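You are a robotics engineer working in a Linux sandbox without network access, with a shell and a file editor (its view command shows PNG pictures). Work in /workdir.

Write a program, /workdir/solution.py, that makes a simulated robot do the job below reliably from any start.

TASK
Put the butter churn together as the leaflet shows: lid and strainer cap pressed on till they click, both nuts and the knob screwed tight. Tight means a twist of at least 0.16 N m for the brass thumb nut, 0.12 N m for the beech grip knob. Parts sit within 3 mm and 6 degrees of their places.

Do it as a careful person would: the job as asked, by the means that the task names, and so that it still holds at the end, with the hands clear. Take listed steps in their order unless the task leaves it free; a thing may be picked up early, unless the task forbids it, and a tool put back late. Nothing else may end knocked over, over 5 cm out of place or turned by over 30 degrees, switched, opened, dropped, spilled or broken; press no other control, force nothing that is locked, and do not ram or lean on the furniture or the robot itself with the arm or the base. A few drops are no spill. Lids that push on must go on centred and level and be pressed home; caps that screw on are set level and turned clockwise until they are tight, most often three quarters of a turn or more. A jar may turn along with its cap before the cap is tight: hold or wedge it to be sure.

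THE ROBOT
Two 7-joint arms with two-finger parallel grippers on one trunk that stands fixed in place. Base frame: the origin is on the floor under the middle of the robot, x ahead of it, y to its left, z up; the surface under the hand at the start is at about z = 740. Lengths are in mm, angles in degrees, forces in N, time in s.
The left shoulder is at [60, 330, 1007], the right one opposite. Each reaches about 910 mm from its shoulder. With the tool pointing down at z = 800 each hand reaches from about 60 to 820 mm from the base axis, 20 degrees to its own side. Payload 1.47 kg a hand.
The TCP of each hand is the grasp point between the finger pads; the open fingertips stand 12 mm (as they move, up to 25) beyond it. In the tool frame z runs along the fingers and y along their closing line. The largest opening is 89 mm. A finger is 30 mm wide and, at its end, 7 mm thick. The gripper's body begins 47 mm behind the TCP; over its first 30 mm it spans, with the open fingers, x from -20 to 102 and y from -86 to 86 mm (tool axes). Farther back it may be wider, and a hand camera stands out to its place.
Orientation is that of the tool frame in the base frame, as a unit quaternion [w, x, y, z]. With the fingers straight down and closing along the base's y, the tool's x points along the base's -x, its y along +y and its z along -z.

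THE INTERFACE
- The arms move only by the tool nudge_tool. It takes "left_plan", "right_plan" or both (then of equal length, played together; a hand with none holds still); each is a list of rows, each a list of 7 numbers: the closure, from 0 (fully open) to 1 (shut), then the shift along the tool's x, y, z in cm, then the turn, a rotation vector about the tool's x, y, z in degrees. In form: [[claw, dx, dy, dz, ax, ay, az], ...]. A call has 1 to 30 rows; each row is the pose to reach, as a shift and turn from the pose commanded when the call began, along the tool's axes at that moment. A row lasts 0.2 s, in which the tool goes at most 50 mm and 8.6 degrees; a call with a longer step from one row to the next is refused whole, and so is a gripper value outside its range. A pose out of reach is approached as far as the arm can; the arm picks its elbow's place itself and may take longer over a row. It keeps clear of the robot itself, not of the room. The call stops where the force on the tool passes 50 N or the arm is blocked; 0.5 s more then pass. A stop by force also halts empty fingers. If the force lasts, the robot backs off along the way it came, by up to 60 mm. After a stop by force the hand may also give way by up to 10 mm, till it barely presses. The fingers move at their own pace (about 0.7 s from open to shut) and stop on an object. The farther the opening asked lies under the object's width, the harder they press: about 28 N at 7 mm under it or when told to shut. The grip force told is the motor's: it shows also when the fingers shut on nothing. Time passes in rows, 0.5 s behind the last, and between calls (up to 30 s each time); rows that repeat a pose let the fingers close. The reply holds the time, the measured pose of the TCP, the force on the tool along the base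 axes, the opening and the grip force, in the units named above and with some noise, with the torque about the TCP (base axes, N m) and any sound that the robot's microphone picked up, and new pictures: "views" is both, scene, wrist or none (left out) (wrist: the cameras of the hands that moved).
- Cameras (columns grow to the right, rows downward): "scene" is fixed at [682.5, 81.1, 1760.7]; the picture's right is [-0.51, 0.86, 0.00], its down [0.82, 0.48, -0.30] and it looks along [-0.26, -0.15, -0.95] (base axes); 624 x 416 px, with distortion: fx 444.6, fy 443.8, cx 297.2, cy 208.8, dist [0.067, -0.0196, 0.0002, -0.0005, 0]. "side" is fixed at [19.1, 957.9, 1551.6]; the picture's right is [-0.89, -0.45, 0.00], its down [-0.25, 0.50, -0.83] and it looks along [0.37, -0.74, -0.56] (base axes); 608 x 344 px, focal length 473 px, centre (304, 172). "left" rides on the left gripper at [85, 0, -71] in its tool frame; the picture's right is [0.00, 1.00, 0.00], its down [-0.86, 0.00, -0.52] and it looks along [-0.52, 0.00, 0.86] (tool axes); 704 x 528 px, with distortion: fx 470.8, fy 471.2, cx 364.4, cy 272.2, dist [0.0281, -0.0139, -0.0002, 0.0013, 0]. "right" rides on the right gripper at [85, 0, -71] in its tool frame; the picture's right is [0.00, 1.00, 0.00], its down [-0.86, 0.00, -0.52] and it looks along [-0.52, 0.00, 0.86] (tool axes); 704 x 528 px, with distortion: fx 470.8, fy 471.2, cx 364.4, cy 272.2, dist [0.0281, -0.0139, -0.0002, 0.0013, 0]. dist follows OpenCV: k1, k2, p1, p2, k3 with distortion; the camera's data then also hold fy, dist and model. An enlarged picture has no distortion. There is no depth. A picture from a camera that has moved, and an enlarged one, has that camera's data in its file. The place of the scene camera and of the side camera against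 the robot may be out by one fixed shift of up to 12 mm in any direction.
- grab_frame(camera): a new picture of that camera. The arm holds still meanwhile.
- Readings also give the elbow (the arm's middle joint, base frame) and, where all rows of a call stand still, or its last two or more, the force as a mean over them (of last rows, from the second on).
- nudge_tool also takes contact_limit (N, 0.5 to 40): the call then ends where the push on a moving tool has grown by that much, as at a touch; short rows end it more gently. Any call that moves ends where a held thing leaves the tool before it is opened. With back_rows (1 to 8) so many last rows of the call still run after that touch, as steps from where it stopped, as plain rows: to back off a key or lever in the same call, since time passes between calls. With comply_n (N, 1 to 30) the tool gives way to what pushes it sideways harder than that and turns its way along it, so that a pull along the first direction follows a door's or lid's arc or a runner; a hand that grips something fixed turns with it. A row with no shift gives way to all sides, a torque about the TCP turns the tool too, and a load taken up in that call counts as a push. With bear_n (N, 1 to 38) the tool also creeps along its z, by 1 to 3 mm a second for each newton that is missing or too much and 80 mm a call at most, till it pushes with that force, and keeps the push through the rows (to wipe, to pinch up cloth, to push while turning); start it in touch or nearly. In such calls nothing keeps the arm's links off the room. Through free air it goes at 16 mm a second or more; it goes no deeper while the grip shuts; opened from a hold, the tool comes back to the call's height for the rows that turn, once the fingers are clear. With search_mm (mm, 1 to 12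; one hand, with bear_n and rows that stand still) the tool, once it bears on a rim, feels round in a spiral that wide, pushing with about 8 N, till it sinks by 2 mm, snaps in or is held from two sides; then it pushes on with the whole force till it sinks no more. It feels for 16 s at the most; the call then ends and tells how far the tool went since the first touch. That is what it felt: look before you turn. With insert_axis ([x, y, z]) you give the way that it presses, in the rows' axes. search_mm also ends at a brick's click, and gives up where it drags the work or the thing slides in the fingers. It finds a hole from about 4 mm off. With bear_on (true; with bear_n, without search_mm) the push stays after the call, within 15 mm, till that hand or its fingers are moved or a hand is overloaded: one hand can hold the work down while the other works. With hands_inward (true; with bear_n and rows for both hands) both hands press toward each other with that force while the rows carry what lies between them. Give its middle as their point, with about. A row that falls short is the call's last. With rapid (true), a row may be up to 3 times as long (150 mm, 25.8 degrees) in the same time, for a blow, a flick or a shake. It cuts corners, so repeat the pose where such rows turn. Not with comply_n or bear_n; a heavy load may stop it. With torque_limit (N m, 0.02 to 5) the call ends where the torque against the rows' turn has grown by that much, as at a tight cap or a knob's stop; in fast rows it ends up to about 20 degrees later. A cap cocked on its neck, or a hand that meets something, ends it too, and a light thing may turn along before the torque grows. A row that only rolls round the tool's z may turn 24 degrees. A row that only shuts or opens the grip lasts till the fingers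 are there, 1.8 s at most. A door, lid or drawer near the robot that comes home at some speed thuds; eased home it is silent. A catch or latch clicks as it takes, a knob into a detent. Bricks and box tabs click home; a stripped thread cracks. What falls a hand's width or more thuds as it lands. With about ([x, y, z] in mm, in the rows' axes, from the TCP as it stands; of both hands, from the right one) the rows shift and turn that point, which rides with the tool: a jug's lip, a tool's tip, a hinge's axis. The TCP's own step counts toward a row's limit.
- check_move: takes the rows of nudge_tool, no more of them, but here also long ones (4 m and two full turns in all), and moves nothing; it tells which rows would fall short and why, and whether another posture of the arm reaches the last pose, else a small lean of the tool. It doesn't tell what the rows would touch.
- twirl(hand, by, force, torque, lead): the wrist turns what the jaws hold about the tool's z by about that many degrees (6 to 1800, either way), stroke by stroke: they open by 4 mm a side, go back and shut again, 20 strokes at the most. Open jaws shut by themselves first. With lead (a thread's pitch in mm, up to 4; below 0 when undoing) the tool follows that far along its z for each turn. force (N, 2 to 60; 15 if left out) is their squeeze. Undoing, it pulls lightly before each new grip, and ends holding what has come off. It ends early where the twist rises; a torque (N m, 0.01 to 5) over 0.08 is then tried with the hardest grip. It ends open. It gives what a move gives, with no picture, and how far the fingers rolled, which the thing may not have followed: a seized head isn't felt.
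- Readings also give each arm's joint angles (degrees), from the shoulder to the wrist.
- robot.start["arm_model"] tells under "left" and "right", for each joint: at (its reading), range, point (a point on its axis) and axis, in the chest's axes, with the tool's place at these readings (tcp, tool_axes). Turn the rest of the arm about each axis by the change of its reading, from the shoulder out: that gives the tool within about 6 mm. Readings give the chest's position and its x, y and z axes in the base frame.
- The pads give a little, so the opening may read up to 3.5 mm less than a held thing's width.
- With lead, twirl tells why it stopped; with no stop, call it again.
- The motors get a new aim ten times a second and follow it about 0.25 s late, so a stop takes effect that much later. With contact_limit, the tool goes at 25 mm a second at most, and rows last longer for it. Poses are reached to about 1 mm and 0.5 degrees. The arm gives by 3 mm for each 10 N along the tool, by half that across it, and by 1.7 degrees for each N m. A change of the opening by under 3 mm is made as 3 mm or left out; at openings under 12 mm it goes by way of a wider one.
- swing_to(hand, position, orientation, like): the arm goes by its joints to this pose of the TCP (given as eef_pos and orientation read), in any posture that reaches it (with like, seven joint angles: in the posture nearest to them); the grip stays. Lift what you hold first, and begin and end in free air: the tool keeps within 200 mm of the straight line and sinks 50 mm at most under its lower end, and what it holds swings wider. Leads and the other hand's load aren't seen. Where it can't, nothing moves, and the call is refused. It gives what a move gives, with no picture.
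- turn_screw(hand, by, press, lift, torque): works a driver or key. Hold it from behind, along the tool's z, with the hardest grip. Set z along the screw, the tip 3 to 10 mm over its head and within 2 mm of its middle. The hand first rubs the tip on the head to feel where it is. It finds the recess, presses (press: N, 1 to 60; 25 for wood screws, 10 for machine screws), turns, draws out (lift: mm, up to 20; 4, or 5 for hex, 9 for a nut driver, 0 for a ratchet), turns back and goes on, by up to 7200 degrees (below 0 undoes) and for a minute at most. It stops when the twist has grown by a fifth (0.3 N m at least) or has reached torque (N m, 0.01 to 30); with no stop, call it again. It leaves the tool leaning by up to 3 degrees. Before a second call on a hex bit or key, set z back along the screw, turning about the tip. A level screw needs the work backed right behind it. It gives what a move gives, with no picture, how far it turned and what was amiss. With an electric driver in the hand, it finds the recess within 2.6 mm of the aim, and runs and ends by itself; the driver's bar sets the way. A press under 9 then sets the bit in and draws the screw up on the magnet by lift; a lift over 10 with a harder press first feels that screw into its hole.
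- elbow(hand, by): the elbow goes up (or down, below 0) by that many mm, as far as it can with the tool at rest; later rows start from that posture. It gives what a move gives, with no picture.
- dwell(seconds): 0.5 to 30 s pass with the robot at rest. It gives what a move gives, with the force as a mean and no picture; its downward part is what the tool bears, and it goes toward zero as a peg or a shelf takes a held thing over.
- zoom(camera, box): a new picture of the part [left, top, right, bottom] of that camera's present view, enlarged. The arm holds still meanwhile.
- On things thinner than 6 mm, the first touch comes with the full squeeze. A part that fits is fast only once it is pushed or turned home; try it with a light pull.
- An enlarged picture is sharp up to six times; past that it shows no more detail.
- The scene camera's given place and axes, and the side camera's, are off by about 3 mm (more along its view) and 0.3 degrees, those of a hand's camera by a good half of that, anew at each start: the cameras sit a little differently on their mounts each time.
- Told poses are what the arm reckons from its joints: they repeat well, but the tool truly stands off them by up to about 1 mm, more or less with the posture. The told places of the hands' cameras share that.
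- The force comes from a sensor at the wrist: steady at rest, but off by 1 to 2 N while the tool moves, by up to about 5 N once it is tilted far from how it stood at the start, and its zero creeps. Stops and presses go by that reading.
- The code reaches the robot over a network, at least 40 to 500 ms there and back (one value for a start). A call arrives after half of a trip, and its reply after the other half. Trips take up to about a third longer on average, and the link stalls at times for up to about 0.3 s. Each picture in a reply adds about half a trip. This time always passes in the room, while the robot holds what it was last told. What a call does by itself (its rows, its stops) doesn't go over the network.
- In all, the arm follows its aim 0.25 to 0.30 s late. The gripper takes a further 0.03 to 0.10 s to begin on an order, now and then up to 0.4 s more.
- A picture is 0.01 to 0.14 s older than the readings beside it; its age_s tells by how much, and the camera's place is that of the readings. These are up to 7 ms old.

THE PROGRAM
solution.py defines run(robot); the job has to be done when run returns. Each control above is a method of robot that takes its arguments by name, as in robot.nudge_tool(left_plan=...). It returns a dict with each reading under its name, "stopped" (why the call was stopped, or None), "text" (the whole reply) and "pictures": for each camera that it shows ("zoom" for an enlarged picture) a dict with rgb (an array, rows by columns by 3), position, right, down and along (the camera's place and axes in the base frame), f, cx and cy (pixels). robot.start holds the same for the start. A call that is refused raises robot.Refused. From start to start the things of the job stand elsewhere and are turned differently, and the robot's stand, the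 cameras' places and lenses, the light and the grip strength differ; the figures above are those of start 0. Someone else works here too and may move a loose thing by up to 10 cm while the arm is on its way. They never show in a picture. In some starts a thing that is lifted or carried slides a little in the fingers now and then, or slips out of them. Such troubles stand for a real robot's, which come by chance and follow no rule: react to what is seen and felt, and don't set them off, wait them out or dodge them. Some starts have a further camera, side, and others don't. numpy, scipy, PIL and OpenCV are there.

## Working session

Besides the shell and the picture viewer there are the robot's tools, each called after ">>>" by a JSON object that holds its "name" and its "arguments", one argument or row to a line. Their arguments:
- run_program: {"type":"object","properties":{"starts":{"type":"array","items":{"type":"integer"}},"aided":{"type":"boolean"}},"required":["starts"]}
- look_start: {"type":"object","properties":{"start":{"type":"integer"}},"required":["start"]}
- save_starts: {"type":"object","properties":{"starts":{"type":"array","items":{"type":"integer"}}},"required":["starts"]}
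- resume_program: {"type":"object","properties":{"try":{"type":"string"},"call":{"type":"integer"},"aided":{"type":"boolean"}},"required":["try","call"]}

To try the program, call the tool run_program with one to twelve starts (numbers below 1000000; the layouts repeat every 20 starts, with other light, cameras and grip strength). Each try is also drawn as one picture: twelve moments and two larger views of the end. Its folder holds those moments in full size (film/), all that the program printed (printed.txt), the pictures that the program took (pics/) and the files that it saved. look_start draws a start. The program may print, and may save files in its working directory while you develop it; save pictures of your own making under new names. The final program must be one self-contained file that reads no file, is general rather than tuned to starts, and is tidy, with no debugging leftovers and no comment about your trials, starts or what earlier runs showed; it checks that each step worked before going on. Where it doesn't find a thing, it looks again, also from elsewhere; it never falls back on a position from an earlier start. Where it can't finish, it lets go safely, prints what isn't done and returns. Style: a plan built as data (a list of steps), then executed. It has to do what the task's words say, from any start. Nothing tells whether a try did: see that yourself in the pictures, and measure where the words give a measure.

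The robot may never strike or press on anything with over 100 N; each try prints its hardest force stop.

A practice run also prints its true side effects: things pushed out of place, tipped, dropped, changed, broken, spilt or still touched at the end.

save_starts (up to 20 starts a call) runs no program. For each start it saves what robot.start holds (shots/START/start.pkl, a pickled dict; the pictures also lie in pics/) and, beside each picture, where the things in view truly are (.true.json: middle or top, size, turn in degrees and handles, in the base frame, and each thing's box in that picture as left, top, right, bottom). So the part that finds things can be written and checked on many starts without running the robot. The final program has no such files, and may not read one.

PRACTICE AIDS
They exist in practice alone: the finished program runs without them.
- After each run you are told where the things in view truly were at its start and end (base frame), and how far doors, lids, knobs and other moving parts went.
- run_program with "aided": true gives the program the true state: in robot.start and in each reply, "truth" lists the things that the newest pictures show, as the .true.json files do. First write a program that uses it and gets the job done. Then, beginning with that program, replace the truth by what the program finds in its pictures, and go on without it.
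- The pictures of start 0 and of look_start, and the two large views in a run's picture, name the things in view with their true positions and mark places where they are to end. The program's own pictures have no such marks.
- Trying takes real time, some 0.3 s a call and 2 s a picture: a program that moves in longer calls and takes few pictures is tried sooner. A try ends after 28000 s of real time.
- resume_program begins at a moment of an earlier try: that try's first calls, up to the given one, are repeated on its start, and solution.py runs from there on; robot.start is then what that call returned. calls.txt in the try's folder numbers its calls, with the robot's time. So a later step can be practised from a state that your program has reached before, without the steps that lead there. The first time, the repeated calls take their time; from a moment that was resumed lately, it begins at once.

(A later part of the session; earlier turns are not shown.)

```bash
cd /workdir && cat src/d_*.py src/e_*.py
```

```text
# ---------------------------------------------------------------- vision


class View:
    """A picture without distortion, as a field of edges.

    Each pixel holds the squared colour gradient as a complex number, so that an edge counts
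    the same whichever of its sides is the brighter.
    """

    COLOURS = np.array([[0.33, 0.33, 0.33], [1.2, -1.2, 0], [0, 1.2, -1.2]], np.float32)

    def __init__(self, picture):
        self.eye = np.array(picture['position'], float)
        axes = np.array([picture['right'], picture['down'], picture['along']], float)
        self.focal = picture['f']
        lens = np.array([[self.focal, 0, picture['cx']],
                         [0, picture.get('fy') or self.focal, picture['cy']], [0, 0, 1]])
        self.matrix = lens @ axes
        rgb = np.asarray(picture['rgb'], np.float32)
        if picture.get('dist') is not None:
            maps = cv2.initUndistortRectifyMap(lens, np.array(picture['dist'], float), None, lens,
                                               rgb.shape[1::-1], cv2.CV_32FC1)
            rgb = cv2.remap(rgb, *maps, cv2.INTER_LINEAR, borderMode=cv2.BORDER_REPLICATE)
        self.rgb = rgb
        self.size = np.array(rgb.shape[1::-1])
        self.colours = np.log(rgb + 25) @ self.COLOURS.T
        self.fields = {}
        self.mask = np.ones(rgb.shape[:2], np.float32)

    def blank(self, shape, pose):
        """Leaves what this shape covers out of searches."""
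        for corners in shape.pieces:
            hull = cv2.convexHull(self.project(apply(pose, corners)).clip(-1e4, 1e4).astype(np.int32))
            cv2.fillConvexPoly(self.mask, hull, 0)
            cv2.polylines(self.mask, [hull], True, 0, 11)

    def field(self, blur):
        """The edges at this blur (px), and the level at which one stands out from the grain."""
        blur = round(max(blur, 0.8), 1)
        if blur not in self.fields:
            soft = cv2.GaussianBlur(self.colours, (0, 0), blur)
            gradient = cv2.Sobel(soft, -1, 1, 0) + 1j * cv2.Sobel(soft, -1, 0, 1)
            edges = ((gradient * blur / 3.2) ** 2).sum(axis=2).astype(np.complex64)
            self.fields[blur] = edges, 6 * np.median(np.abs(edges)) + 0.04 ** 2
        return self.fields[blur]

    def project(self, points):
        image = (np.asarray(points) - self.eye) @ self.matrix.T
        return image[..., :2] / np.maximum(image[..., 2:], 1.0)

    def scale(self, point):
        """Pixels for each mm at this point."""
        return self.focal / ((point - self.eye) @ self.matrix[2])

    def shows(self, pixels, border=3):
        return ((pixels > border) & (pixels < self.size - 1 - border)).all(axis=-1)

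    def edge_points(self, shape, pose, count, others):
        """The shape's outline in the picture: points, their pixels and the normals there."""
        points, runs = shape.outline(pose, self, count, others)
        pixels = self.project(points)
        runs = self.project(points + 0.1 * runs) - pixels
        return points, pixels, runs[:, ::-1] * (1, -1) / (norm(runs, axis=1)[:, None] + 1e-9)

    def match(self, pixels, normals, reach, scale):
        """For each pixel the signed way to the likeliest edge along its normal, and its strength."""
        edges, grain = self.field(min(2.5, max(0.2 * scale, reach / 10)))
        steps = np.arange(-math.ceil(2 * reach) - 1, math.ceil(2 * reach) + 2)
        probes = (pixels[:, None] + steps[:, None] * normals[:, None]).astype(np.float32)
        found = cv2.remap(edges.view(np.float32).reshape(*edges.shape, 2), probes, None, cv2.INTER_LINEAR)
        found = found[..., 0] + 1j * found[..., 1]
        across = (found * (normals[:, :1] - 1j * normals[:, 1:]) ** 2).real
        before, here, after = across[:, :-2], across[:, 1:-1], across[:, 2:]
        peak = (here > before) & (here >= after) & (here > 0)
        ways = steps[1:-1] + 0.5 * (after - before) / np.where(peak, 2 * here - before - after, np.inf)
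        strength = peak * here / (np.abs(found[:, 1:-1]) + grain)
        best = (strength * np.abs(here) ** 0.15 * np.exp(-0.5 * (ways / reach) ** 2)).argmax(axis=1)
        rows = np.arange(len(pixels))
        return ways[rows, best], strength[rows, best]


def moved(pose, pivot, change):
    """The pose after a shift (mm) and a turn (degrees) in the pivot's frame."""
    step = np.eye(4)
    step[:3, :3] = Rotation.from_rotvec(change[3:], degrees=True).as_matrix()
    step[:3, 3] = change[:3]
    return pivot @ step @ inverse(pivot) @ pose


def fit(shape, pose, views, slack, others=(), pivot=None, reach=2.5):
    """Moves the pose till the shape's outline lies on the pictures' edges.

    slack says how far it is expected to shift and turn along the six ways of the pivot's
    frame. Gives the pose and the share of the outline that was found there.
    """
    pivot = pose if pivot is None else pivot
    slack, change, score = np.array(slack, float), np.zeros(6), 0.0
    for reach in np.geomspace(reach, 0.3, 7):
        now = moved(pose, pivot, change)
        probes = [moved(pose, pivot, change + 0.01 * way) @ inverse(now) for way in np.diag(slack)]
        found, total = [], 0
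        for view in views:
            points, pixels, normals = view.edge_points(shape, now, 500, others)
            total += len(points)
            inside = view.shows(pixels)
            if inside.sum() < 12:
                continue
            points, pixels, normals = points[inside], pixels[inside], normals[inside]
            scale = view.scale(points.mean(axis=0))
            spread = max(reach * scale, 1.2)
            ways, strength = view.match(pixels, normals, spread, scale)
            slopes = [((view.project(apply(probe, points)) - pixels) * normals).sum(axis=1) * 100
                      for probe in probes]
            found.append(np.column_stack([np.transpose(slopes) / spread, ways / spread, strength]))
        if not found:
            return pose, 0.0
        found = np.vstack(found)
        slopes, misses, strength = found[:, :6], found[:, 6], found[:, 7]
        step, so_far = np.zeros(6), change / np.maximum(slack, 1e-9)
        for width in (1.5, 0.8, 0.5, 0.5):
            weight = 0.3 * strength / (1 + ((misses - slopes @ step) / width) ** 2) ** 2
            step = np.linalg.solve(slopes.T * weight @ slopes + np.eye(6), slopes.T * weight @ misses - so_far)
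        change = change + step * slack
        score = (strength * np.exp(-0.5 * (misses - slopes @ step) ** 2)).sum() / max(len(found), 0.7 * total, 100)
    return moved(pose, pivot, change), float(score)


def grid(*spans, step):
    """Shifts along three axes, up to the given span each."""
    marks = [np.arange(-(span // step), span // step + 1) * step for span in spans]
    return np.stack(np.meshgrid(*marks), axis=-1).reshape(-1, 3)


def search(shape, view, poses, shifts, step, others=(), keep=3):
    """Tries each pose with each shift. Gives the few distinct ones that fit the edges best."""
    edges, grain = view.field(0.7 * step * view.scale(apply(poses[len(poses) // 2], shape.middle)))
    edges = np.pad(view.mask * edges / (np.abs(edges) + grain), 1)
    shifted = (shifts @ view.matrix.T).T.astype(np.float32)[:, :, None]
    hits = []
    for pose in poses:
        points, _, normals = view.edge_points(shape, pose, 120, others)
        if len(points) < 15:
            continue
        image = ((points - view.eye) @ view.matrix.T).T.astype(np.float32)[:, None] + shifted
        columns, rows = (np.clip(image[k] / np.maximum(image[2], 1) + 1.5, 0, view.size[k] + 1).astype(int)
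                         for k in (0, 1))
        scores = (edges[rows, columns] @ (normals[:, 0] - 1j * normals[:, 1]) ** 2).real / len(points)
        hits += [(scores[k], pose, shifts[k]) for k in np.argsort(-scores)[:30]]
    best, marks = [], shape.corners[::max(1, len(shape.corners) // 12)]
    for _, pose, shift in sorted(hits, key=lambda hit: -hit[0]):
        pose = frame(*shift) @ pose
        if all(norm(apply(pose, marks) - apply(other, marks), axis=1).max() > 3 * step for other in best):
            best.append(pose)
            if len(best) == keep:
                break
    return best


def scan(shape, view, poses, spans, keep):
    """The likeliest of these poses, shifted by up to the spans (mm, level) and 45 mm more."""
    step = float(np.clip(shape.radius(poses[0]) / 10, 2, 5))
    half = step * round(45 / step)
    cells = grid(*spans, 0, step=2 * half)
    cells = cells[view.shows(view.project(cells + apply(poses[0], shape.middle)), -1.3 * half)]
    poses = [frame(*cell) @ pose for cell in cells for pose in poses]
    return search(shape, view, poses, grid(half, half, 0, step=step), step, keep=keep) if poses else []


def recognise(shape, views, guess, spans, turn, slack, others):
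    """Seeks the shape within these spans (mm) and this turn about the plumb line of the guess.

    Gives the fits that were found. From some sides little shows how a thing is turned, so
    where only a small turn is expected, a fit without one counts for more.
    """
    def refined(pose, reach):
        return fit(shape, pose, views, slack, others, frame(*apply(pose, shape.middle)), reach)

    radius, pivot = shape.radius(guess), frame(*apply(guess, shape.middle))
    step = float(np.clip(radius / 25, 0.6, 4))
    turn = min(turn, shape.period_at(guess) / 2)
    yaws = np.linspace(-turn, turn, 2 * math.ceil(math.radians(turn) * radius / (2 * step)) + 1)
    poses = [moved(guess, pivot, (0, 0, 0, 0, 0, yaw)) for yaw in yaws]
    fits = [refined(pose, 2 * step) for pose in search(shape, views[0], poses, grid(*spans, step=step), step, others)]
    if fits and 0 < turn < 10:
        best = max(fits, key=lambda found: found[1])[0]
        pose, score = refined(frame(*(best - guess)[:3, 3]) @ guess, 1.2)
        fits.append((pose, score + 0.05))
    return fits


def best_fit(shape, fits):
    pose, score = max(fits, key=lambda found: found[1], default=(None, 0))
    return pose if score > shape.share else None
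# ---------------------------------------------------------------- hands

DOWN = np.diag([-1.0, 1, -1, 1])
FULL_OPENING = 89.0
TABLE = 740.0
TRAVEL = 1085.0  # at this height of the TCP the hand and any load pass over everything
ROLL_LIMIT = 150.0
AXES = 'right', 'down', 'along'
ARM_LENGTH, WRIST_BACK, WRIST_ASIDE = 638.0, 247.0, 76.0


class Trouble(Exception):
    """Something did not go as it should."""


def tool_pose(stance):
    """A stance is x, y, z of the TCP, the hand's yaw, and its lean about the closing line."""
    return frame(*stance[:4]) @ turned('y', stance[4]) @ DOWN


def stance_of(pose, near_yaw):
    yaw = near_yaw + wrap(math.degrees(math.atan2(-pose[0, 1], pose[1, 1])) - near_yaw)
    rest = frame(yaw=-yaw) @ pose @ DOWN
    return np.array([*pose[:3, 3], yaw, math.degrees(math.atan2(rest[0, 2], rest[2, 2]))])


def raised(stance, by):
    return stance + (0, 0, by, 0, 0)


def withdrawn(stance, by):
    return stance_of(tool_pose(stance) @ frame(z=-by), stance[3])


class Hand:
    def __init__(self, robot, side, readings):
        self.robot, self.side, self.readings = robot, side, readings
        self.outward = 1 if side == 'left' else -1
        self.easy_yaw = 160.0 * self.outward
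        self.closure = 1 - self.opening / FULL_OPENING
        self.drift, self.camera_fix = np.eye(4), np.eye(4)
        self.yaw_offset = yaw_of(self.pose @ DOWN) + self.roll
        self.mount = self.lens = self.lens_pose = None
        self.load = self.grasp = self.grip = None
        self.carry_height = TRAVEL
        self.clicks = 0

    # What the hand reads

    def reading(self, name):
        return np.array(self.readings[f'{self.side}_{name}'], float)

    @property
    def opening(self):
        return float(self.reading('gripper_width'))

    @property
    def roll(self):
        """The wrist's angle; it grows as the hand turns clockwise, seen from behind."""
        return -self.outward * self.reading('joint angles')[6]

    @property
    def elbow_out(self):
        return abs(self.reading('joint angles')[2]) > 40

    @property
    def read_pose(self):
        pose = frame(*self.reading('eef_pos'))
        pose[:3, :3] = Rotation.from_quat(np.roll(self.reading('orientation'), -1)).as_matrix()
        return pose

    @property
    def pose(self):
        """The tool's pose as read, less the drift of that reading against the camera's place."""
        pose = self.read_pose
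        pose[:3, :3] = self.drift[:3, :3] @ pose[:3, :3]
        pose[:3, 3] += self.drift[:3, 3]
        return pose

    @property
    def stance(self):
        return stance_of(self.pose, self.yaw_offset - self.roll)

    @property
    def lost_load(self):
        return self.load is not None and self.opening < self.grasp.width - 4

    def reaches(self, stance):
        pose = tool_pose(stance)
        way = apply(pose, (0, 0, -WRIST_BACK)) - (60, 330 * self.outward, 1007)
        along, across = way @ pose[:3, 2], norm(np.cross(way, pose[:3, 2]))
        return math.hypot(along, across - WRIST_ASIDE) < ARM_LENGTH and abs(stance[3] - self.easy_yaw) < 165

    def over(self, stance):
        """The stance at the height for travel, or as near to that as the arm reaches."""
        height = self.carry_height if self.load else TRAVEL
        higher = (raised(stance, by) for by in np.arange(height - stance[2], 0, -5))
        return next(filter(self.reaches, higher), stance)

    # Moves

    def call(self, control, **arguments):
        try:
            reply = getattr(self.robot, control)(**arguments)
        except self.robot.Refused as refusal:
            raise Trouble(f'{control} was refused: {refusal}') from None
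        self.readings.update(reply)
        self.clicks += any(line.startswith('heard') and ('snap' in line or 'click' in line)
                           for line in reply['text'].splitlines())
        return reply

    def play(self, rows, **options):
        """Plays rows of shifts (mm) and turns. Gives why they were stopped, if they were."""
        plan = [[self.closure, *(float(v) / 10 for v in row[:3]), *map(float, row[3:])] for row in rows]
        stopped = self.call('nudge_tool', **{f'{self.side}_plan': plan}, **options)['stopped']
        if stopped and 'held thing' in stopped:
            if self.load:
                raise Trouble(f'the {self.load.name} slipped out of the fingers')
            return None
        return stopped

    def go(self, goal, pace=40.0, **options):
        """Goes straight to the stance, by pace mm a row. Gives why it was stopped, if it was."""
        way = goal - self.stance
        count = max(1, math.ceil(max(norm(way[:3]) / pace, norm(way[3:]) / 7.8)))
        path = np.linspace(goal - way, goal, count + 1)[1:]
        for leg in np.array_split(path, math.ceil(max(count / 28, norm(way[3:]) / 160))):
            askew = turn_of(inverse(self.pose) @ tool_pose(self.stance))
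            if norm(askew) > 3:
                self.play([[0, 0, 0, *askew * share] for share in np.linspace(0, 1, 8)])
            steps = inverse(self.pose) @ np.array([tool_pose(stance) for stance in (*leg, leg[-1], leg[-1])])
            stopped = self.play([[*step[:3, 3], *turn_of(step)] for step in steps], **options)
            if stopped:
                return stopped
            if np.abs(self.stance - leg[-1]).max() > 8:
                nearer = norm(goal - self.stance) < norm(way) - 5
                return self.go(goal, pace, **options) if nearer else 'the pose is out of reach'
        return None

    def move(self, goal, pace=40.0):
        stopped = self.go(goal, pace)
        if stopped:
            raise Trouble(f'the {self.side} hand was stopped: {stopped}')

    def touches(self, goal, pace=5.0):
        """Goes to the stance gently, and tells whether it met something on the way."""
        stopped = self.go(goal, pace, contact_limit=4)
        if stopped and 'reach' in stopped:
            raise Trouble(f'the {self.side} hand was stopped: {stopped}')
        return bool(stopped)

    def approach(self, goal):
        if self.touches(goal) and norm((self.stance - goal)[:3]) > 4:
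            raise Trouble(f'something is in the way of the {self.side} hand')

    def back_off(self, distance):
        """Draws the hand back along its fingers; the arm may still be pressing at first."""
        goal = withdrawn(self.stance, distance)
        self.play([[0, 0, -4 * row, 0, 0, 0] for row in (1, 2, 3, 3)])
        self.move(goal, pace=12)

    def rise(self):
        top = self.over(self.stance)
        if top[2] - self.stance[2] > 60:
            self.move(raised(self.stance, 30), pace=10)
        if top[2] - self.stance[2] > 5:
            self.move(top)

    def travel(self, goal):
        """Goes to a stance in free air, over the top of everything."""
        if norm((goal - self.stance)[[0, 1, 3, 4]]) > 25:
            self.rise()
            if self.go(self.over(goal)):
                self.swing(self.over(goal))
        self.move(goal)

    def look_out(self, lookout):
        self.travel(np.array(lookout) * (1, self.outward, 1, self.outward, 1))

    def swing(self, goal):
        """Goes to the stance by the arm's joints, ending with the elbow up and in."""
        orientation = np.roll(Rotation.from_matrix(tool_pose(goal)[:3, :3]).as_quat(), 1)
        like = [40, -20, -10, 115, 0, 85, self.outward * (goal[3] - self.yaw_offset)]
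        self.call('swing_to', hand=self.side, position=goal[:3].tolist(), orientation=orientation.tolist(), like=like)

    def park(self):
        home = np.array([390, 340 * self.outward, TRAVEL, self.easy_yaw, 0])
        self.travel(home)
        if self.elbow_out:
            self.swing(home)

    def set_opening(self, opening):
        self.closure = float(np.clip(1 - opening / FULL_OPENING, 0, 1))
        self.play([[0] * 6] * 2)

    def release(self):
        """Lets go, and draws the fingers back till they are well clear of the load."""
        depth = tip_reach(self.opening) - apply(self.grip, self.load.shape.corners)[:, 2].min()
        self.load = None
        self.set_opening(self.opening + 9)
        self.back_off(depth + 30)

    def twist(self, angle, pace, **options):
        count = math.ceil(abs(angle) / pace)
        return self.play([[0] * 5 + [angle * (row + 1) / count] for row in range(count)], **options)

    # Pictures

    def view(self, picture):
        camera = frame(*picture['position'])
        camera[:3, :3] = Rotation.from_matrix(np.transpose([picture[axis] for axis in AXES])).as_matrix()
        if self.mount is None:
            self.mount = inverse(self.pose) @ camera
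        tool, read = camera @ inverse(self.mount), self.read_pose
        self.drift = tool @ inverse(read)
        self.drift[:3, 3] = tool[:3, 3] - read[:3, 3]
        camera = tool @ self.camera_fix @ self.mount
        return View({**picture, **dict(zip(AXES, camera[:3, :3].T)), 'position': camera[:3, 3]})

    def overview(self):
        view = self.view(self.call('grab_frame', camera=self.side)['pictures'][self.side])
        self.lens, self.lens_pose = view, self.pose
        return view

    def close_up(self, shape, pose, margin):
        """An enlarged picture of the shape at this pose, and of margin mm around it."""
        corners = apply(self.lens_pose @ inverse(self.pose) @ pose, shape.corners)
        pixels, size = self.lens.project(corners), self.lens.size
        margin *= abs(self.lens.scale(corners.mean(axis=0)))
        low, high = np.clip([pixels.min(axis=0) - margin, pixels.max(axis=0) + margin], 0, size)
        half = size / 2 * max(*(high - low) / size, 1 / 6)
        middle = np.clip((low + high) / 2, half, size - half)
        box = np.round([*(middle - half), *(middle + half)]).astype(int).tolist()
        return self.view(self.call('zoom', camera=self.side, box=box)['pictures']['zoom'])

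    def in_the_way(self):
        """The fingers and what they hold, as they stand in the camera's view."""
        load = [(self.load.shape, self.pose @ self.grip)] if self.load else []
        return [(finger_shape(self.opening), self.pose), *load]

    def calibrate(self):
        """Finds how the camera truly sits on the hand, from where it sees the open fingers."""
        view, fingers = self.overview(), finger_shape(self.opening)
        guesses = search(fingers, view, [self.pose], grid(7, 7, 8, step=0.8), 0.8)
        seen = best_fit(fingers, [fit(fingers, guess, [view], (3, 3, 3, 0.2, 0.2, 0.2), reach=1.2)
                                  for guess in guesses])
        if seen is not None:
            self.camera_fix = inverse(seen) @ self.pose @ self.camera_fix
        return seen is not None
```

```bash
cd /workdir && cat src/f_*.py
```

```text
# ---------------------------------------------------------------- the parts

AROUND, HALVES = tuple(range(0, 360, 30)), (90, 270)


@dataclass(frozen=True)
class Grasp:
    """Where the fingertips end on a part that lies at the origin, and how the hand may stand."""
    at: tuple
    width: float
    yaws: tuple = AROUND
    leans: tuple = (0, 15, -15, 25, -25)
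    ahead: float = 0  # how far the middle of the pads lies beside that point
    mounts: bool = True  # if not, the part is laid down again to be taken anew
    turn: float = 0  # by so much it is then turned upright

    @property
    def opening(self):
        return self.width + 11


@dataclass(frozen=True)
class Posture:
    """A way for a part to lie on a level top: its looks, its grasps (the best first), its tilt."""
    shape: Shape
    grasps: tuple = ()
    tilt: float = 0
    bonus: float = 0  # for an outline that holds all of another posture's outline

    @property
    def pose(self):
        tilted = turned('y', self.tilt)
        low = apply(tilted, self.shape.corners)[:, 2].min() if self.tilt else 0
        return frame(-apply(tilted, self.shape.middle)[0], 0, -low) @ tilted


@dataclass(frozen=True)
class Seat:
    """A part's place in the frame of its base."""
    base: str
    pose: np.ndarray
    entry: float  # from this height above the seat on it may touch
    loose: float  # from this height on it is guided and may be let go
    yaw: float  # how the hand best stands
    peek: tuple = (0, 0, 45)  # the shift of the hand from which its camera sees the base


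class Part:
    def __init__(self, name, side, postures, seat=None, stand=None):
        """The first posture is the upright one. stand names what it comes on, and how high."""
        self.name, self.side, self.postures, self.seat, self.stand = name, side, postures, seat, stand
        self.posture, self.pose, self.view = postures[0], None, None
        self.mounted = self.fallen = False
        self.clicks = 0  # how many clicks had been heard when it was picked up

    @property
    def shape(self):
        return self.posture.shape

    @property
    def place(self):
        """The level frame on which it lies."""
        return self.pose @ inverse(self.posture.pose)

    def lose(self):
        self.posture, self.pose, self.mounted, self.fallen = self.postures[0], None, False, True


def upright(shape, height, width, *first, **ways):
    """In tight spots a small part is taken with the pads' edges."""
    return Posture(shape, (*first, *(Grasp((0, 0, height), width, ahead=ahead, **ways) for ahead in (0, 8, -8))))


def lying(shape, width, length, tilt=90, along=0):
    """A part that has fallen on its side, with its top toward x."""
    at = (along, 0, 1.7)
    return Posture(shape, (Grasp(at, width, (180,), (-25,), mounts=False, turn=80),
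                           Grasp(at, width, (0, 180), mounts=False),
                           Grasp((0, 0, 2), length, HALVES, mounts=False)), tilt)


def upturned(shape, width, bonus):
    at = (0, 0, 1.7)
    return Posture(shape, (Grasp(at, width, AROUND, (-20,), 5, mounts=False, turn=77),
                           Grasp(at, width, mounts=False)), 180, bonus)


def make_parts():
    crank = (28.5, 0, 56), 16
    nut = [upright(NUT, 4, 23), upturned(UPTURNED_NUT, 23, 0), lying(LYING_NUT, 23, 17)]
    parts = [
        Part('jar', 'left', [Posture(JAR)]),
        Part('block', 'left', [Posture(BLOCK)]),
        Part('dasher', 'left', [Posture(DASHER, (Grasp((0, 0, 145), 7, (0, 90, 180, 270), (0,)),))],
             Seat('jar', frame(0, 0, 8), 20, 3, 180, (0, 0, 135)), ('block', 6)),
        Part('lid', 'left', [Posture(LID, (Grasp((53.1, 0, 52), 26, HALVES, (0,)),))],
             Seat('jar', frame(0, 0, 130, -90), 43, 4, 180, (0, 120, 40))),
        Part('knob', 'left', [upright(KNOB, 31, 30), lying(KNOB, 30, 55, 80, 12)],
             Seat('lid', frame(*KNOB_STUD, 16), 13, 9, 270)),
        Part('strainer cap', 'left', [upright(CAP, 6, 23), upturned(UPTURNED_CAP, 23, 0.2), lying(CAP, 23, 17)],
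             Seat('lid', frame(*STRAINER, 17), 8, 3.5, 270)),
        Part('leaflet', 'right', [Posture(LEAFLET)]),
        Part('crank wheel', 'right',
             [Posture(WHEEL, (Grasp(*crank, (0,), (0,)), Grasp(*crank, (180,), (0,), mounts=False)))],
             Seat('lid', frame(13, 0, 67) @ turned('y', 90), 12, 6, -90, (55, 0, 50))),
        Part('bearing bar', 'right', [upright(BAR, 4.5, 26, yaws=HALVES)],
             Seat('lid', frame(53.1, 0, 72), 20, 3, -180)),
        Part('rest', 'right', [Posture(REST)]),
        Part('washer', 'right',
             [upright(WASHER, -2.5, 23, Grasp((0, 0, -2.5), 23, (70, 90, 110, 250, 270, 290), (0,)), leans=(0,))],
             Seat('lid', frame(0, 0, 19.5), 23, 8, -90), ('rest', 14)),
        Part('pinion', 'right', [upright(PINION, 4, 24), lying(LYING_PINION, 24, 16)],
             Seat('lid', frame(0, 0, 22.6), 20, 3, -90)),
        Part('first nut', 'right', nut, Seat('lid', frame(*STUDS[0], 82), 10, 8.6, -180)),
        Part('second nut', 'right', nut, Seat('lid', frame(*STUDS[1], 82), 10, 8.6, -180)),
    ]
    return {part.name: part for part in parts}


# Stances of the left hand from which the table is searched; the right hand's are mirrored.
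LOOKOUTS = [(390, 190, 1130, 0, 0), (600, 200, 1130, 180, 0), (520, 300, 1130, 90, 0),
            (330, 340, 1130, 30, 0), (420, 20, 1130, 0, 0), (480, 60, 1130, 270, 0)]
# Level tops, other than the table, on which a falling part may land, and their heights.
TOPS = {'lid': 16, 'block': 26, 'rest': 6}
ON_TABLE = (3, 3, 0.5, 0, 0, 6)
SURE_ROOM, LEAST_ROOM = 18.0, 5.0


class Bench:
    """Knows where the parts are, and looks for them."""

    def __init__(self, robot):
        readings = dict(robot.start)
        self.hands = {side: Hand(robot, side, readings) for side in ('left', 'right')}
        self.parts = make_parts()

    def other_hand(self, hand):
        return self.hands['right' if hand.side == 'left' else 'left']

    def others(self, *but):
        held = [hand.load for hand in self.hands.values()]
        return [(part.shape, part.pose) for part in self.parts.values()
                if part.pose is not None and part not in (*but, *held)]

    def seat_pose(self, part):
        pose = self.parts[part.seat.base].pose @ part.seat.pose
        if part.shape is PINION:
            pose = frame(*pose[:3, 3], yaw_of(self.parts['dasher'].pose))
        return pose

    def sits(self, part, height, aside):
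        """Whether the part is on its seat, about this height above it and this far beside it at most."""
        seat = self.seat_pose(part)
        offset = (part.pose - seat)[:3, 3]
        return norm(offset[:2]) < aside and -5 < offset[2] < height + 2.5 and tilt_of(inverse(seat) @ part.pose) < 6

    def relocate(self, part, pose):
        """Notes where a part is; what is mounted together has moved together."""
        together = [other for other in self.parts.values() if other.mounted or other.shape is JAR]
        if part in together and part.shape in (JAR, LID) and part.pose is not None:
            change = pose @ inverse(part.pose)
            for other in together:
                other.pose = change @ other.pose
        part.pose = pose

    # Looking closely

    def sight(self, hand, part, guess, spans=(6, 6, 0), turn=8, slack=ON_TABLE, earlier=()):
        """Looks at where the part should be. Gives its pose, or None."""
        part.view = hand.close_up(part.shape, guess, max(spans) + 4)
        return best_fit(part.shape, recognise(part.shape, [part.view, *earlier], guess, spans, turn, slack,
                                              self.others(part) + hand.in_the_way()))

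    def sight_on_seat(self, hand, part, height):
        """Looks for the part up to this height above its seat. Gives its pose, or None."""
        seat = self.seat_pose(part)
        guess = (seat if part.pose is None else part.pose).copy()
        guess[:3, 3] = seat[:3, 3] + (0, 0, height / 2)
        turn = 0 if part.shape is WHEEL else 180 if part.pose is None else 6
        return self.sight(hand, part, guess, (0, 0, height / 2 + 5), turn, (0.6, 0.6, 2, 1, 1, 2))

    def identify(self, hand, part, place, earlier=()):
        """Sees whether the part lies near this place, however it is turned. Notes where and how."""
        view = hand.close_up(part.shape, place @ part.posture.pose, 28 if part.fallen else 14)
        others, turn = self.others(part) + hand.in_the_way(), 6 if part.shape is LEAFLET else 180
        found = [(score + posture.bonus, posture, pose)
                 for posture in (part.postures if part.fallen else [part.posture])
                 for pose, score in recognise(posture.shape, [view, *earlier], place @ posture.pose,
                                              (10, 10, 0), turn, ON_TABLE, others)
                 if score > posture.shape.share]
        if found:
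            _, part.posture, pose = max(found, key=lambda entry: entry[0])
            part.view = view
            self.relocate(part, pose)
        return bool(found)

    # Searching

    def likely_places(self, part, view, middle, spans, keep):
        """Places on the level around this middle where the view shows something like the part."""
        for posture in part.postures if part.fallen else [part.posture]:
            shape = NUT if posture.shape is PINION else posture.shape
            period = shape.period_at(posture.pose)
            yaws = np.arange(-120, -59, 4) if shape is LEAFLET else np.unique(np.arange(12) * period / 12)
            for pose in scan(shape, view, [frame(*middle, yaw) @ posture.pose for yaw in yaws], spans, keep):
                yield pose @ inverse(posture.pose)

    def places(self, part, view):
        """Where a part may be: where it was, on its stand, on top of something, or on the table."""
        def free(place, *but):
            middle = apply(place @ part.posture.pose, [part.shape.middle])
            return part.mounted or all(shape.distance(pose, middle) > 4 for shape, pose in self.others(part, *but))

        if part.pose is not None:
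            yield part.place
        if part.stand and self.parts[part.stand[0]].pose is not None:
            yield self.parts[part.stand[0]].pose @ frame(z=part.stand[1])
        for name, height in TOPS.items():
            top = self.parts[name]
            if part.fallen and top is not part and top.pose is not None:
                for place in self.likely_places(part, view, apply(top.pose, (0, 0, height)), (0, 0), 2):
                    if top.shape.distance(top.pose, apply(place, [(0, 0, -2)])) < 0 and free(place, top):
                        yield place
        height = TABLE + (part.seat.pose[2, 3] if part.mounted else 0)
        yield from filter(free, self.likely_places(part, view, (560, 0, height), (300, 540), 8))

    def spot(self, hand, part, view):
        """Looks for the part from where the hand stands. Tells whether it was found."""
        leaflet = self.parts['leaflet']
        if leaflet.pose is not None:
            view.blank(LEAFLET, leaflet.pose)
        if part.fallen and part.pose is None and part.seat:
            part.pose = self.sight_on_seat(hand, part, part.seat.entry)
            if part.pose is not None:
                return True
        return any(self.identify(hand, part, place) for place in self.places(part, view))

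    def find(self, hand, parts):
        """Searches for the parts from one lookout after the other. Gives those that were not found."""
        for lookout in LOOKOUTS:
            if parts:
                hand.look_out(lookout)
                view = hand.overview()
                for shape, pose in hand.in_the_way():
                    view.blank(shape, pose)
                parts = [part for part in parts if not self.spot(hand, part, view)]
        return parts

    def take_stock(self, hand):
        """Looks again for the churn and for the loose things on this hand's side."""
        churn = self.parts['lid' if self.parts['lid'].mounted else 'jar']
        loose = [part for part in self.parts.values() if part.side == hand.side and not part.mounted
                 and part is not hand.load and part.shape not in (JAR, LEAFLET)]
        missing = self.find(hand, [churn, *sorted(loose, key=lambda part: part.pose is None)])
        if churn in missing:
            raise Trouble(f'the {churn.name} is not found')
        for part in loose:
            if part in missing:
                part.lose()
            elif part.fallen and part.seat:
                part.mounted = self.sits(part, part.seat.loose, 8)

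    # Room for the hand

    def room(self, points, floor=-math.inf, *but):
        """How far these points stay from what rises over the floor."""
        middle = points.mean(axis=0)
        reach = norm(points - middle, axis=1).max() + SURE_ROOM
        return min([SURE_ROOM] + [shape.distance(pose, points, floor) for shape, pose in self.others(*but)
                                  if norm(pose[:2, 3] - middle[:2]) < reach + norm(shape.corners, axis=1).max()])

    def roomiest(self, hand, stances, opening, best_yaw, floor=-math.inf, *but):
        """The stance with enough room that is the most upright and the easiest for the wrist."""
        points, rooms = hand_points(opening), []
        stances = [stance for stance in stances if hand.reaches(raised(stance, 100))]
        stances.sort(key=lambda stance: abs(stance[3] - best_yaw) + 30 * abs(stance[4]))
        for stance in stances:
            rooms.append(self.room(apply(tool_pose(stance), points), floor, *but))
            if rooms[-1] == SURE_ROOM:
                break
        if not rooms:
            return None, -math.inf
        first = next(index for index, room in enumerate(rooms) if room >= max(rooms) - 0.2 * abs(max(rooms)))
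        return stances[first], rooms[first]
```

```bash
cd /workdir && cat src/g_*.py
```

```text
# ---------------------------------------------------------------- the job


def grasp_stance(hand, place, grasp, yaw, lean):
    """The stance for a grasp of a part on this place; a leaning pad keeps its low corner up."""
    lift = 14 * abs(math.sin(math.radians(lean))) * (grasp.at[2] < 10)
    tips = place @ frame(*grasp.at) @ frame(0, 0, lift, yaw) @ frame(grasp.ahead) @ turned('y', lean) @ DOWN
    return stance_of(tips @ frame(z=-tip_reach(grasp.width)), hand.easy_yaw)


def carry_stance(hand, pose):
    """The stance that brings the held part to this pose."""
    stance = stance_of(pose @ inverse(hand.grip), hand.easy_yaw)
    stance[:3] += pose[:3, 3] - (tool_pose(stance) @ hand.grip)[:3, 3]
    return stance


def squared(grip, aim, part, grasp):
    """The grip after the fingers have shut: they centre the part and turn its flats to them."""
    if part.shape.period and part.shape is not PINION:
        grip[:3, :3] = aim[:3, :3]
    grip[1, 3] -= apply(grip @ inverse(part.posture.pose), grasp.at)[1]
    return grip


class Job(Bench):
    # Picking up and laying down

    def choose_grasp(self, hand, part, place):
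        """The first of the part's grasps with enough room, else the roomiest: grasp, way, room."""
        choices = []
        for grasp in part.posture.grasps:
            ways = [(yaw, lean) for yaw in grasp.yaws for lean in grasp.leans]
            stances = [grasp_stance(hand, place, grasp, *way) for way in ways]
            best, room = self.roomiest(hand, stances, grasp.opening, hand.easy_yaw, place[2, 3] + 1, part)
            choices.append((grasp, next((way for way, stance in zip(ways, stances) if stance is best), None), room))
            if room > LEAST_ROOM:
                break
        return max(choices, key=lambda choice: choice[2])

    def hover(self, hand, part):
        """Goes above the part and sees it there. Gives the grasp and the way for the hand to stand."""
        for _ in range(4):
            if part.pose is None:
                self.take_stock(hand)
            if part.pose is None:
                raise Trouble(f'the {part.name} is not found')
            posture, place = part.posture, part.place
            grasp, way, room = self.choose_grasp(hand, part, place)
            if room < 0:
                raise Trouble(f'there is no room to take the {part.name}')
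            stance = grasp_stance(hand, place, grasp, *way)
            hand.closure = 1 - (grasp.opening + 19) / FULL_OPENING
            hand.travel(raised(stance, apply(part.pose, part.shape.corners)[:, 2].max() + 70 - stance[2]))
            if not part.fallen:
                part.pose = self.sight(hand, part, part.pose)
            elif not self.identify(hand, part, place, [part.view]):
                part.lose()
            if part.pose is not None and part.posture is posture:
                if abs(yaw_of(inverse(place) @ part.place)) < 15:
                    return grasp, way
        raise Trouble(f'the {part.name} cannot be made out from above')

    def take(self, hand, part):
        grasp, way = self.hover(hand, part)
        hand.closure = 1 - grasp.opening / FULL_OPENING
        stance = grasp_stance(hand, part.place, grasp, *way)
        hand.move(raised(stance, hand.stance[2] - stance[2] - 20), pace=10)
        hand.approach(stance)
        seen = self.sight(hand, part, part.pose, (3, 3, 0), 3, (1, 1, 0.7, 0, 0, 2), [part.view])
        if seen is None:
            raise Trouble(f'the {part.name} is not between the fingers')
        hand.set_opening(0)
        if abs(hand.opening - grasp.width + 0.5) > 2.5:
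            raise Trouble(f'the fingers shut to {hand.opening:.0f} mm on the {part.name}')
        hand.load, hand.grasp, part.clicks = part, grasp, hand.clicks
        hand.grip = squared(inverse(hand.pose) @ seen, inverse(tool_pose(stance)) @ part.pose, part, grasp)
        tallest = max(apply(pose, shape.corners)[:, 2].max() for shape, pose in self.others(self.parts['leaflet']))
        hand.carry_height = min(TRAVEL, tallest + 25 + norm(apply(hand.grip, part.shape.corners), axis=1).max())
        hand.rise()

    def check_grip(self, hand):
        """Looks at the held part, which may have slid between the pads."""
        part = hand.load
        if hand.lost_load:
            raise Trouble(f'the {part.name} slipped out of the fingers')
        view = hand.close_up(part.shape, hand.pose @ hand.grip, 10)
        pose, fingers = hand.pose @ hand.grip, hand.in_the_way()[:1]
        pads = hand.pose @ frame(z=tip_reach(hand.opening) - 8) @ turned('y', -hand.stance[4])
        spin = 12 if part.shape is PINION else 0
        poses = [moved(pose, pads, (0, 0, 0, 0, tilt, 0)) @ frame(yaw=yaw)
                 for tilt in range(-18, 19, 3) for yaw in range(-spin, spin + 1, 3)]
        guesses = search(part.shape, view, poses, grid(0, 0, 14, step=0.5), 0.7, fingers)
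        kept, score = fit(part.shape, pose, [view], (0.3, 0.3, 0.5, 0.3, 0.4, 0.3), fingers, pads, 1)
        slid = [fit(part.shape, guess, [view], (0.4, 0.3, 2, 0.3, 1.5, 0.3 + spin / 6), fingers, pads, 1.5)
                for guess in guesses]
        seen = best_fit(part.shape, [(kept, score + 0.06), *slid])
        if seen is None:
            raise Trouble(f'the {part.name} cannot be made out in the fingers')
        if norm(apply(seen, part.shape.corners) - apply(pose, part.shape.corners), axis=1).max() > 1:
            hand.grip = inverse(hand.pose) @ seen

    def free_spot(self, hand):
        """The stance that lays the held part on the table, close by, where it is easy to take."""
        part = hand.load
        spots = grid(140, 200, 0, step=20) + (520, 200 * hand.outward, TABLE)
        yaws = {yaw: abs(carry_stance(hand, frame(yaw=yaw) @ part.posture.pose)[3] - hand.easy_yaw) for yaw in AROUND}
        places = sorted(((*spot, yaw) for spot in spots for yaw in yaws),
                        key=lambda place: math.dist(place[:2], part.pose[:2, 3]) + 2 * yaws[place[3]])
        own = np.vstack([apply(hand.grip, part.shape.corners), hand_points(hand.grasp.opening)])
        for place in (frame(*place) for place in places):
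            stance = carry_stance(hand, place @ part.posture.pose) + (0, 0, 0, 0, hand.grasp.turn)
            stance[2] += TABLE - apply(tool_pose(stance), own)[:, 2].min()
            if hand.reaches(raised(stance, 100)) and self.room(apply(tool_pose(stance), own)) == SURE_ROOM:
                grasp, way, room = self.choose_grasp(hand, part, place)
                if grasp is part.posture.grasps[0] and way[1] == grasp.leans[0] and room > 14:
                    return stance
        raise Trouble(f'there is no free spot for the {part.name}')

    def set_down(self, hand):
        """Lays the held part on the table; the dasher, which cannot stand there, goes in the jar."""
        part = hand.load
        if part.shape is DASHER:
            stance, height = carry_stance(hand, self.seat_pose(part)), 150
        else:
            stance, height = self.free_spot(hand), 30
        hand.travel(raised(stance, height))
        hand.touches(raised(stance, -12), pace=2.5)
        hand.release()
        part.lose()

    # Putting on

    def look_at(self, hand, name):
        base = self.parts[name]
        seen = self.sight(hand, base, base.pose, (8, 8, 0), 8, (3, 3, 1, 0, 0, 3))
        if seen is None:
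            raise Trouble(f'the {name} is not where it was')
        self.relocate(base, frame(*seen[:3, 3], yaw_of(seen)))

    def seat_stance(self, hand, part, yaw):
        return carry_stance(hand, self.seat_pose(part) @ frame(yaw=yaw))

    def lower_onto(self, hand, part):
        """Brings the held part down onto its seat. Tells whether it went on."""
        seat = part.seat
        yaws = np.arange(0, 360, part.shape.period or 15)
        stances = [self.seat_stance(hand, part, yaw) for yaw in yaws]
        best, _ = self.roomiest(hand, [raised(stance, seat.loose) for stance in stances],
                                hand.grasp.width + 9, seat.yaw)
        if best is None:
            raise Trouble(f'the seat of the {part.name} is out of reach')
        yaw = min(zip(yaws, stances), key=lambda pair: abs(pair[1][3] - best[3]))[0]
        hand.travel(raised(self.seat_stance(hand, part, yaw), seat.entry) + (*seat.peek, 0, 0))
        self.check_grip(hand)
        self.look_at(hand, seat.base)
        goal = self.seat_stance(hand, part, yaw)
        hand.move(raised(goal, seat.entry + max(seat.peek[2] - 15, 20)), pace=20)
        bears = hand.touches(raised(goal, seat.entry + 6)) or hand.touches(raised(goal, -6), pace=1.5)
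        self.check_grip(hand)
        height, aside = self.miss(hand)
        if seat.loose < height < seat.entry + 3 and aside < 2:
            down = hand.pose[:3, :3].T @ (0, 0, -1)
            hand.play([[0] * 6] * 2, bear_n=8, search_mm=3, insert_axis=down.tolist())
            height, aside = self.miss(hand)
        if bears and height < seat.loose and aside < 4:
            return True
        hand.move(raised(hand.stance, max(seat.entry - height, 0) + 25), pace=6)
        return False

    def miss(self, hand):
        """How far the held part is above its seat, and beside it."""
        offset = (hand.pose @ hand.grip - self.seat_pose(hand.load))[:3, 3]
        return offset[2], norm(offset[:2])

    def inspect(self, hand, part, height):
        """Sees that the part sits on its seat, at most this height above it."""
        self.look_at(hand, part.seat.base)
        part.pose = self.sight_on_seat(hand, part, height)
        if part.pose is None or not self.sits(part, height, 3.5):
            part.lose()
            raise Trouble(f'the {part.name} is not seen to sit right')

    # Screwing

    def hold_churn(self, hand):
        """Grips the lid, so that the churn does not turn along with a screw."""
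        at, lean, opening, width = HOLDS[hand.side]
        lid, hold = self.parts['lid'], frame(*at) @ turned('y', lean) @ DOWN @ frame(z=-tip_reach(width))
        hand.closure = 1 - opening / FULL_OPENING
        hand.travel(withdrawn(stance_of(lid.pose @ hold, hand.easy_yaw), 80))
        self.look_at(hand, 'lid')
        stance = stance_of(lid.pose @ hold, hand.easy_yaw)
        hand.move(withdrawn(stance, 60), pace=10)
        hand.approach(stance)
        hand.set_opening(0)
        if abs(hand.opening - width) > 3:
            raise Trouble(f'the {hand.side} hand has no hold of the lid')

    def slow_stroke(self, hand, stance, width, enough):
        """Turns on through 48 degrees with the hardest grip. Gives the greatest twist that was felt."""
        hand.approach(stance + (0, 0, 0, 24, 0))
        hand.play([[0] * 6] * 3)
        free, peak = hand.reading('wrist_torque')[2], 0.0
        hand.set_opening(0)
        for _ in range(16):
            hand.play([[0] * 5 + [3]] * 3)
            peak = max(peak, hand.reading('wrist_torque')[2] - free)
            if peak > enough:
                break
        hand.set_opening(width + 7)
        return peak

    def tighten(self, hand, stance, screw):
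        """Takes the part deeper and draws it tight. Gives the greatest twist that was felt."""
        hand.move(stance + (0, 0, 0, 24, 0))
        peak, enough = 0.0, screw.twist + 0.06
        for _ in range(4):
            peak = max(peak, self.slow_stroke(hand, raised(stance, -screw.deeper), screw.width, enough))
            if not screw.twist / 2 < peak < enough:
                break
        hand.move(stance, pace=2)
        return peak

    def run_down(self, hand, stance, screw):
        """Turns the part down its stud, stroke by stroke. Tells whether it got tight."""
        for stroke in range(14):
            hand.twist(-ROLL_LIMIT - hand.roll, 23)
            hand.set_opening(screw.width - 4)
            stiff = hand.twist(2 * ROLL_LIMIT, 15, torque_limit=0.1)
            hand.set_opening(screw.width + 7)
            if (stiff or stroke > 9) and self.tighten(hand, stance, screw) > screw.twist:
                return True
        return False

    # Steps of the plan

    def survey(self, side):
        hand = self.hands[side]
        hand.set_opening(FULL_OPENING)
        for lookout in LOOKOUTS:
            hand.look_out(lookout)
            if hand.calibrate():
                break
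        else:
            raise Trouble(f'the {side} camera does not make out its fingers')
        for part in self.find(hand, [part for part in self.parts.values() if part.side == side and part.pose is None]):
            if part.seat or part.shape is JAR:
                raise Trouble(f'the {part.name} is not found')

    def put_on(self, name):
        part = self.parts[name]
        hand = self.hands[part.side]
        for _ in range(6):
            if hand.load:
                self.set_down(hand)
            if part.pose is None:
                self.take_stock(hand)
            if part.mounted:
                break
            self.take(hand, part)
            if hand.grasp.mounts:
                if not any(self.lower_onto(hand, part) for _ in range(2)):
                    raise Trouble(f'the {name} does not go onto its seat')
                part.pose, part.mounted = hand.pose @ hand.grip, True
                hand.release()
                break
        else:
            raise Trouble(f'the {name} does not get upright')
        self.inspect(hand, part, part.seat.loose)

    def press_home(self, name, opening, height, yaw):
        """Presses on the part's middle with the fingertips till it clicks."""
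        part = self.parts[name]
        hand = self.hands[part.side]
        if not part.mounted:
            self.put_on(name)
        point = apply(self.seat_pose(part), (0, 0, height + tip_reach(opening)))
        stance = np.array([*point, yaw_of(self.parts['lid'].pose) + yaw, 0])
        hand.closure = 1 - opening / FULL_OPENING
        hand.travel(raised(stance, 60))
        hand.approach(raised(stance, 12))
        free = hand.reading('ft_force')[2]
        if not hand.touches(raised(stance, -4), pace=1.5):
            raise Trouble(f'the {name} is not under the fingers')
        while hand.clicks == part.clicks and hand.reading('ft_force')[2] - free < 44:
            if hand.play([[0, 0, 1.5, 0, 0, 0]] * 2) or hand.stance[2] < stance[2] - 6:
                break
        hand.back_off(60)
        if hand.clicks == part.clicks:
            raise Trouble(f'the {name} did not click')
        self.inspect(hand, part, 0)

    def screw_tight(self, name, screw):
        part = self.parts[name]
        hand = self.hands[part.side]
        holder = self.other_hand(hand)
        if not part.mounted:
            self.put_on(name)
        hand.park()
        self.hold_churn(holder)
        stance = np.array([*self.seat_pose(part)[:3, 3], part.seat.yaw + 90 + yaw_of(self.parts['lid'].pose), 0])
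        hand.closure = 1 - (screw.width + 20) / FULL_OPENING
        hand.travel(raised(stance, part.shape.corners[:, 2].max() + 70))
        self.inspect(hand, part, part.seat.loose)
        stance[:3] = *part.pose[:2, 3], self.seat_pose(part)[2, 3] + screw.height + tip_reach(screw.width)
        hand.closure = 1 - (screw.width + 7) / FULL_OPENING
        hand.move(raised(stance, 30), pace=10)
        hand.approach(stance)
        tight = self.run_down(hand, stance, screw)
        hand.move(raised(stance, 45), pace=10)
        holder.set_opening(holder.opening + 15)
        holder.back_off(80)
        if not tight:
            raise Trouble(f'the {name} did not get tight')
        self.inspect(hand, part, 0)

    # Carrying the plan out

    def come_clear(self):
        """Lifts both hands out of the work; only a load stays in the fingers."""
        for hand in self.hands.values():
            if hand.lost_load:
                hand.load.lose()
                hand.load = None
            if not hand.load and hand.stance[2] < TRAVEL - 30:
                hand.set_opening(hand.opening + 9)
                hand.back_off(40)
            hand.rise()

    def carry_out(self, action, subject, *details):
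        """Does one step of the plan, anew after each trouble. Tells whether it is done."""
        hand = self.hands[subject if subject in self.hands else self.parts[subject].side]
        for attempt in range(5):
            try:
                if attempt:
                    self.come_clear()
                self.other_hand(hand).park()
                if hand.elbow_out and not hand.load:
                    hand.park()
                if attempt and subject in self.parts:
                    self.take_stock(hand)
                action(self, subject, *details)
                return True
            except Trouble as trouble:
                print(f'Trouble: {trouble}.')
        return False

    def finish(self):
        """Lays down what is still held, and takes both hands away."""
        for _ in range(3):
            try:
                self.come_clear()
                for hand in self.hands.values():
                    if hand.load:
                        self.set_down(hand)
                    hand.park()
                return
            except Trouble as trouble:
                print(f'Trouble: {trouble}.')


@dataclass(frozen=True)
class Screw:
    width: float
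    height: float  # of the fingertips above the seat, where they turn clear of everything
    deeper: float  # by so much they may go down for a short stroke
    twist: float  # N m


THUMB_NUT, GRIP_KNOB = Screw(22.6, 11.3, 6.5, 0.16), Screw(29.6, 41, 0, 0.12)

# How each hand holds the lid: fingertips in the lid's frame, lean, opening, width.
HOLDS = {'left': ((-26, 12, 29.6), -45, 20, 6), 'right': ((45, 0, 62), 90, FULL_OPENING, 70.4)}

PLAN = [
    (Job.survey, 'right'),
    (Job.survey, 'left'),
    (Job.put_on, 'dasher'),
    (Job.put_on, 'lid'),
    (Job.press_home, 'lid', 16, 19.5, 360),
    (Job.put_on, 'washer'),
    (Job.put_on, 'pinion'),
    (Job.put_on, 'crank wheel'),
    (Job.put_on, 'bearing bar'),
    (Job.put_on, 'first nut'),
    (Job.screw_tight, 'first nut', THUMB_NUT),
    (Job.put_on, 'second nut'),
    (Job.screw_tight, 'second nut', THUMB_NUT),
    (Job.put_on, 'strainer cap'),
    (Job.press_home, 'strainer cap', 0, 16, 385),
    (Job.put_on, 'knob'),
    (Job.screw_tight, 'knob', GRIP_KNOB),
]


def run(robot):
    job, steps = Job(robot), list(PLAN)
    while steps and job.carry_out(*steps[0]):
        del steps[0]
    job.finish()
    for action, subject, *_ in steps:
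        print(f'Not done: {action.__name__.replace("_", " ")}: {subject}.')
    if not steps:
        print('The churn is put together.')
```

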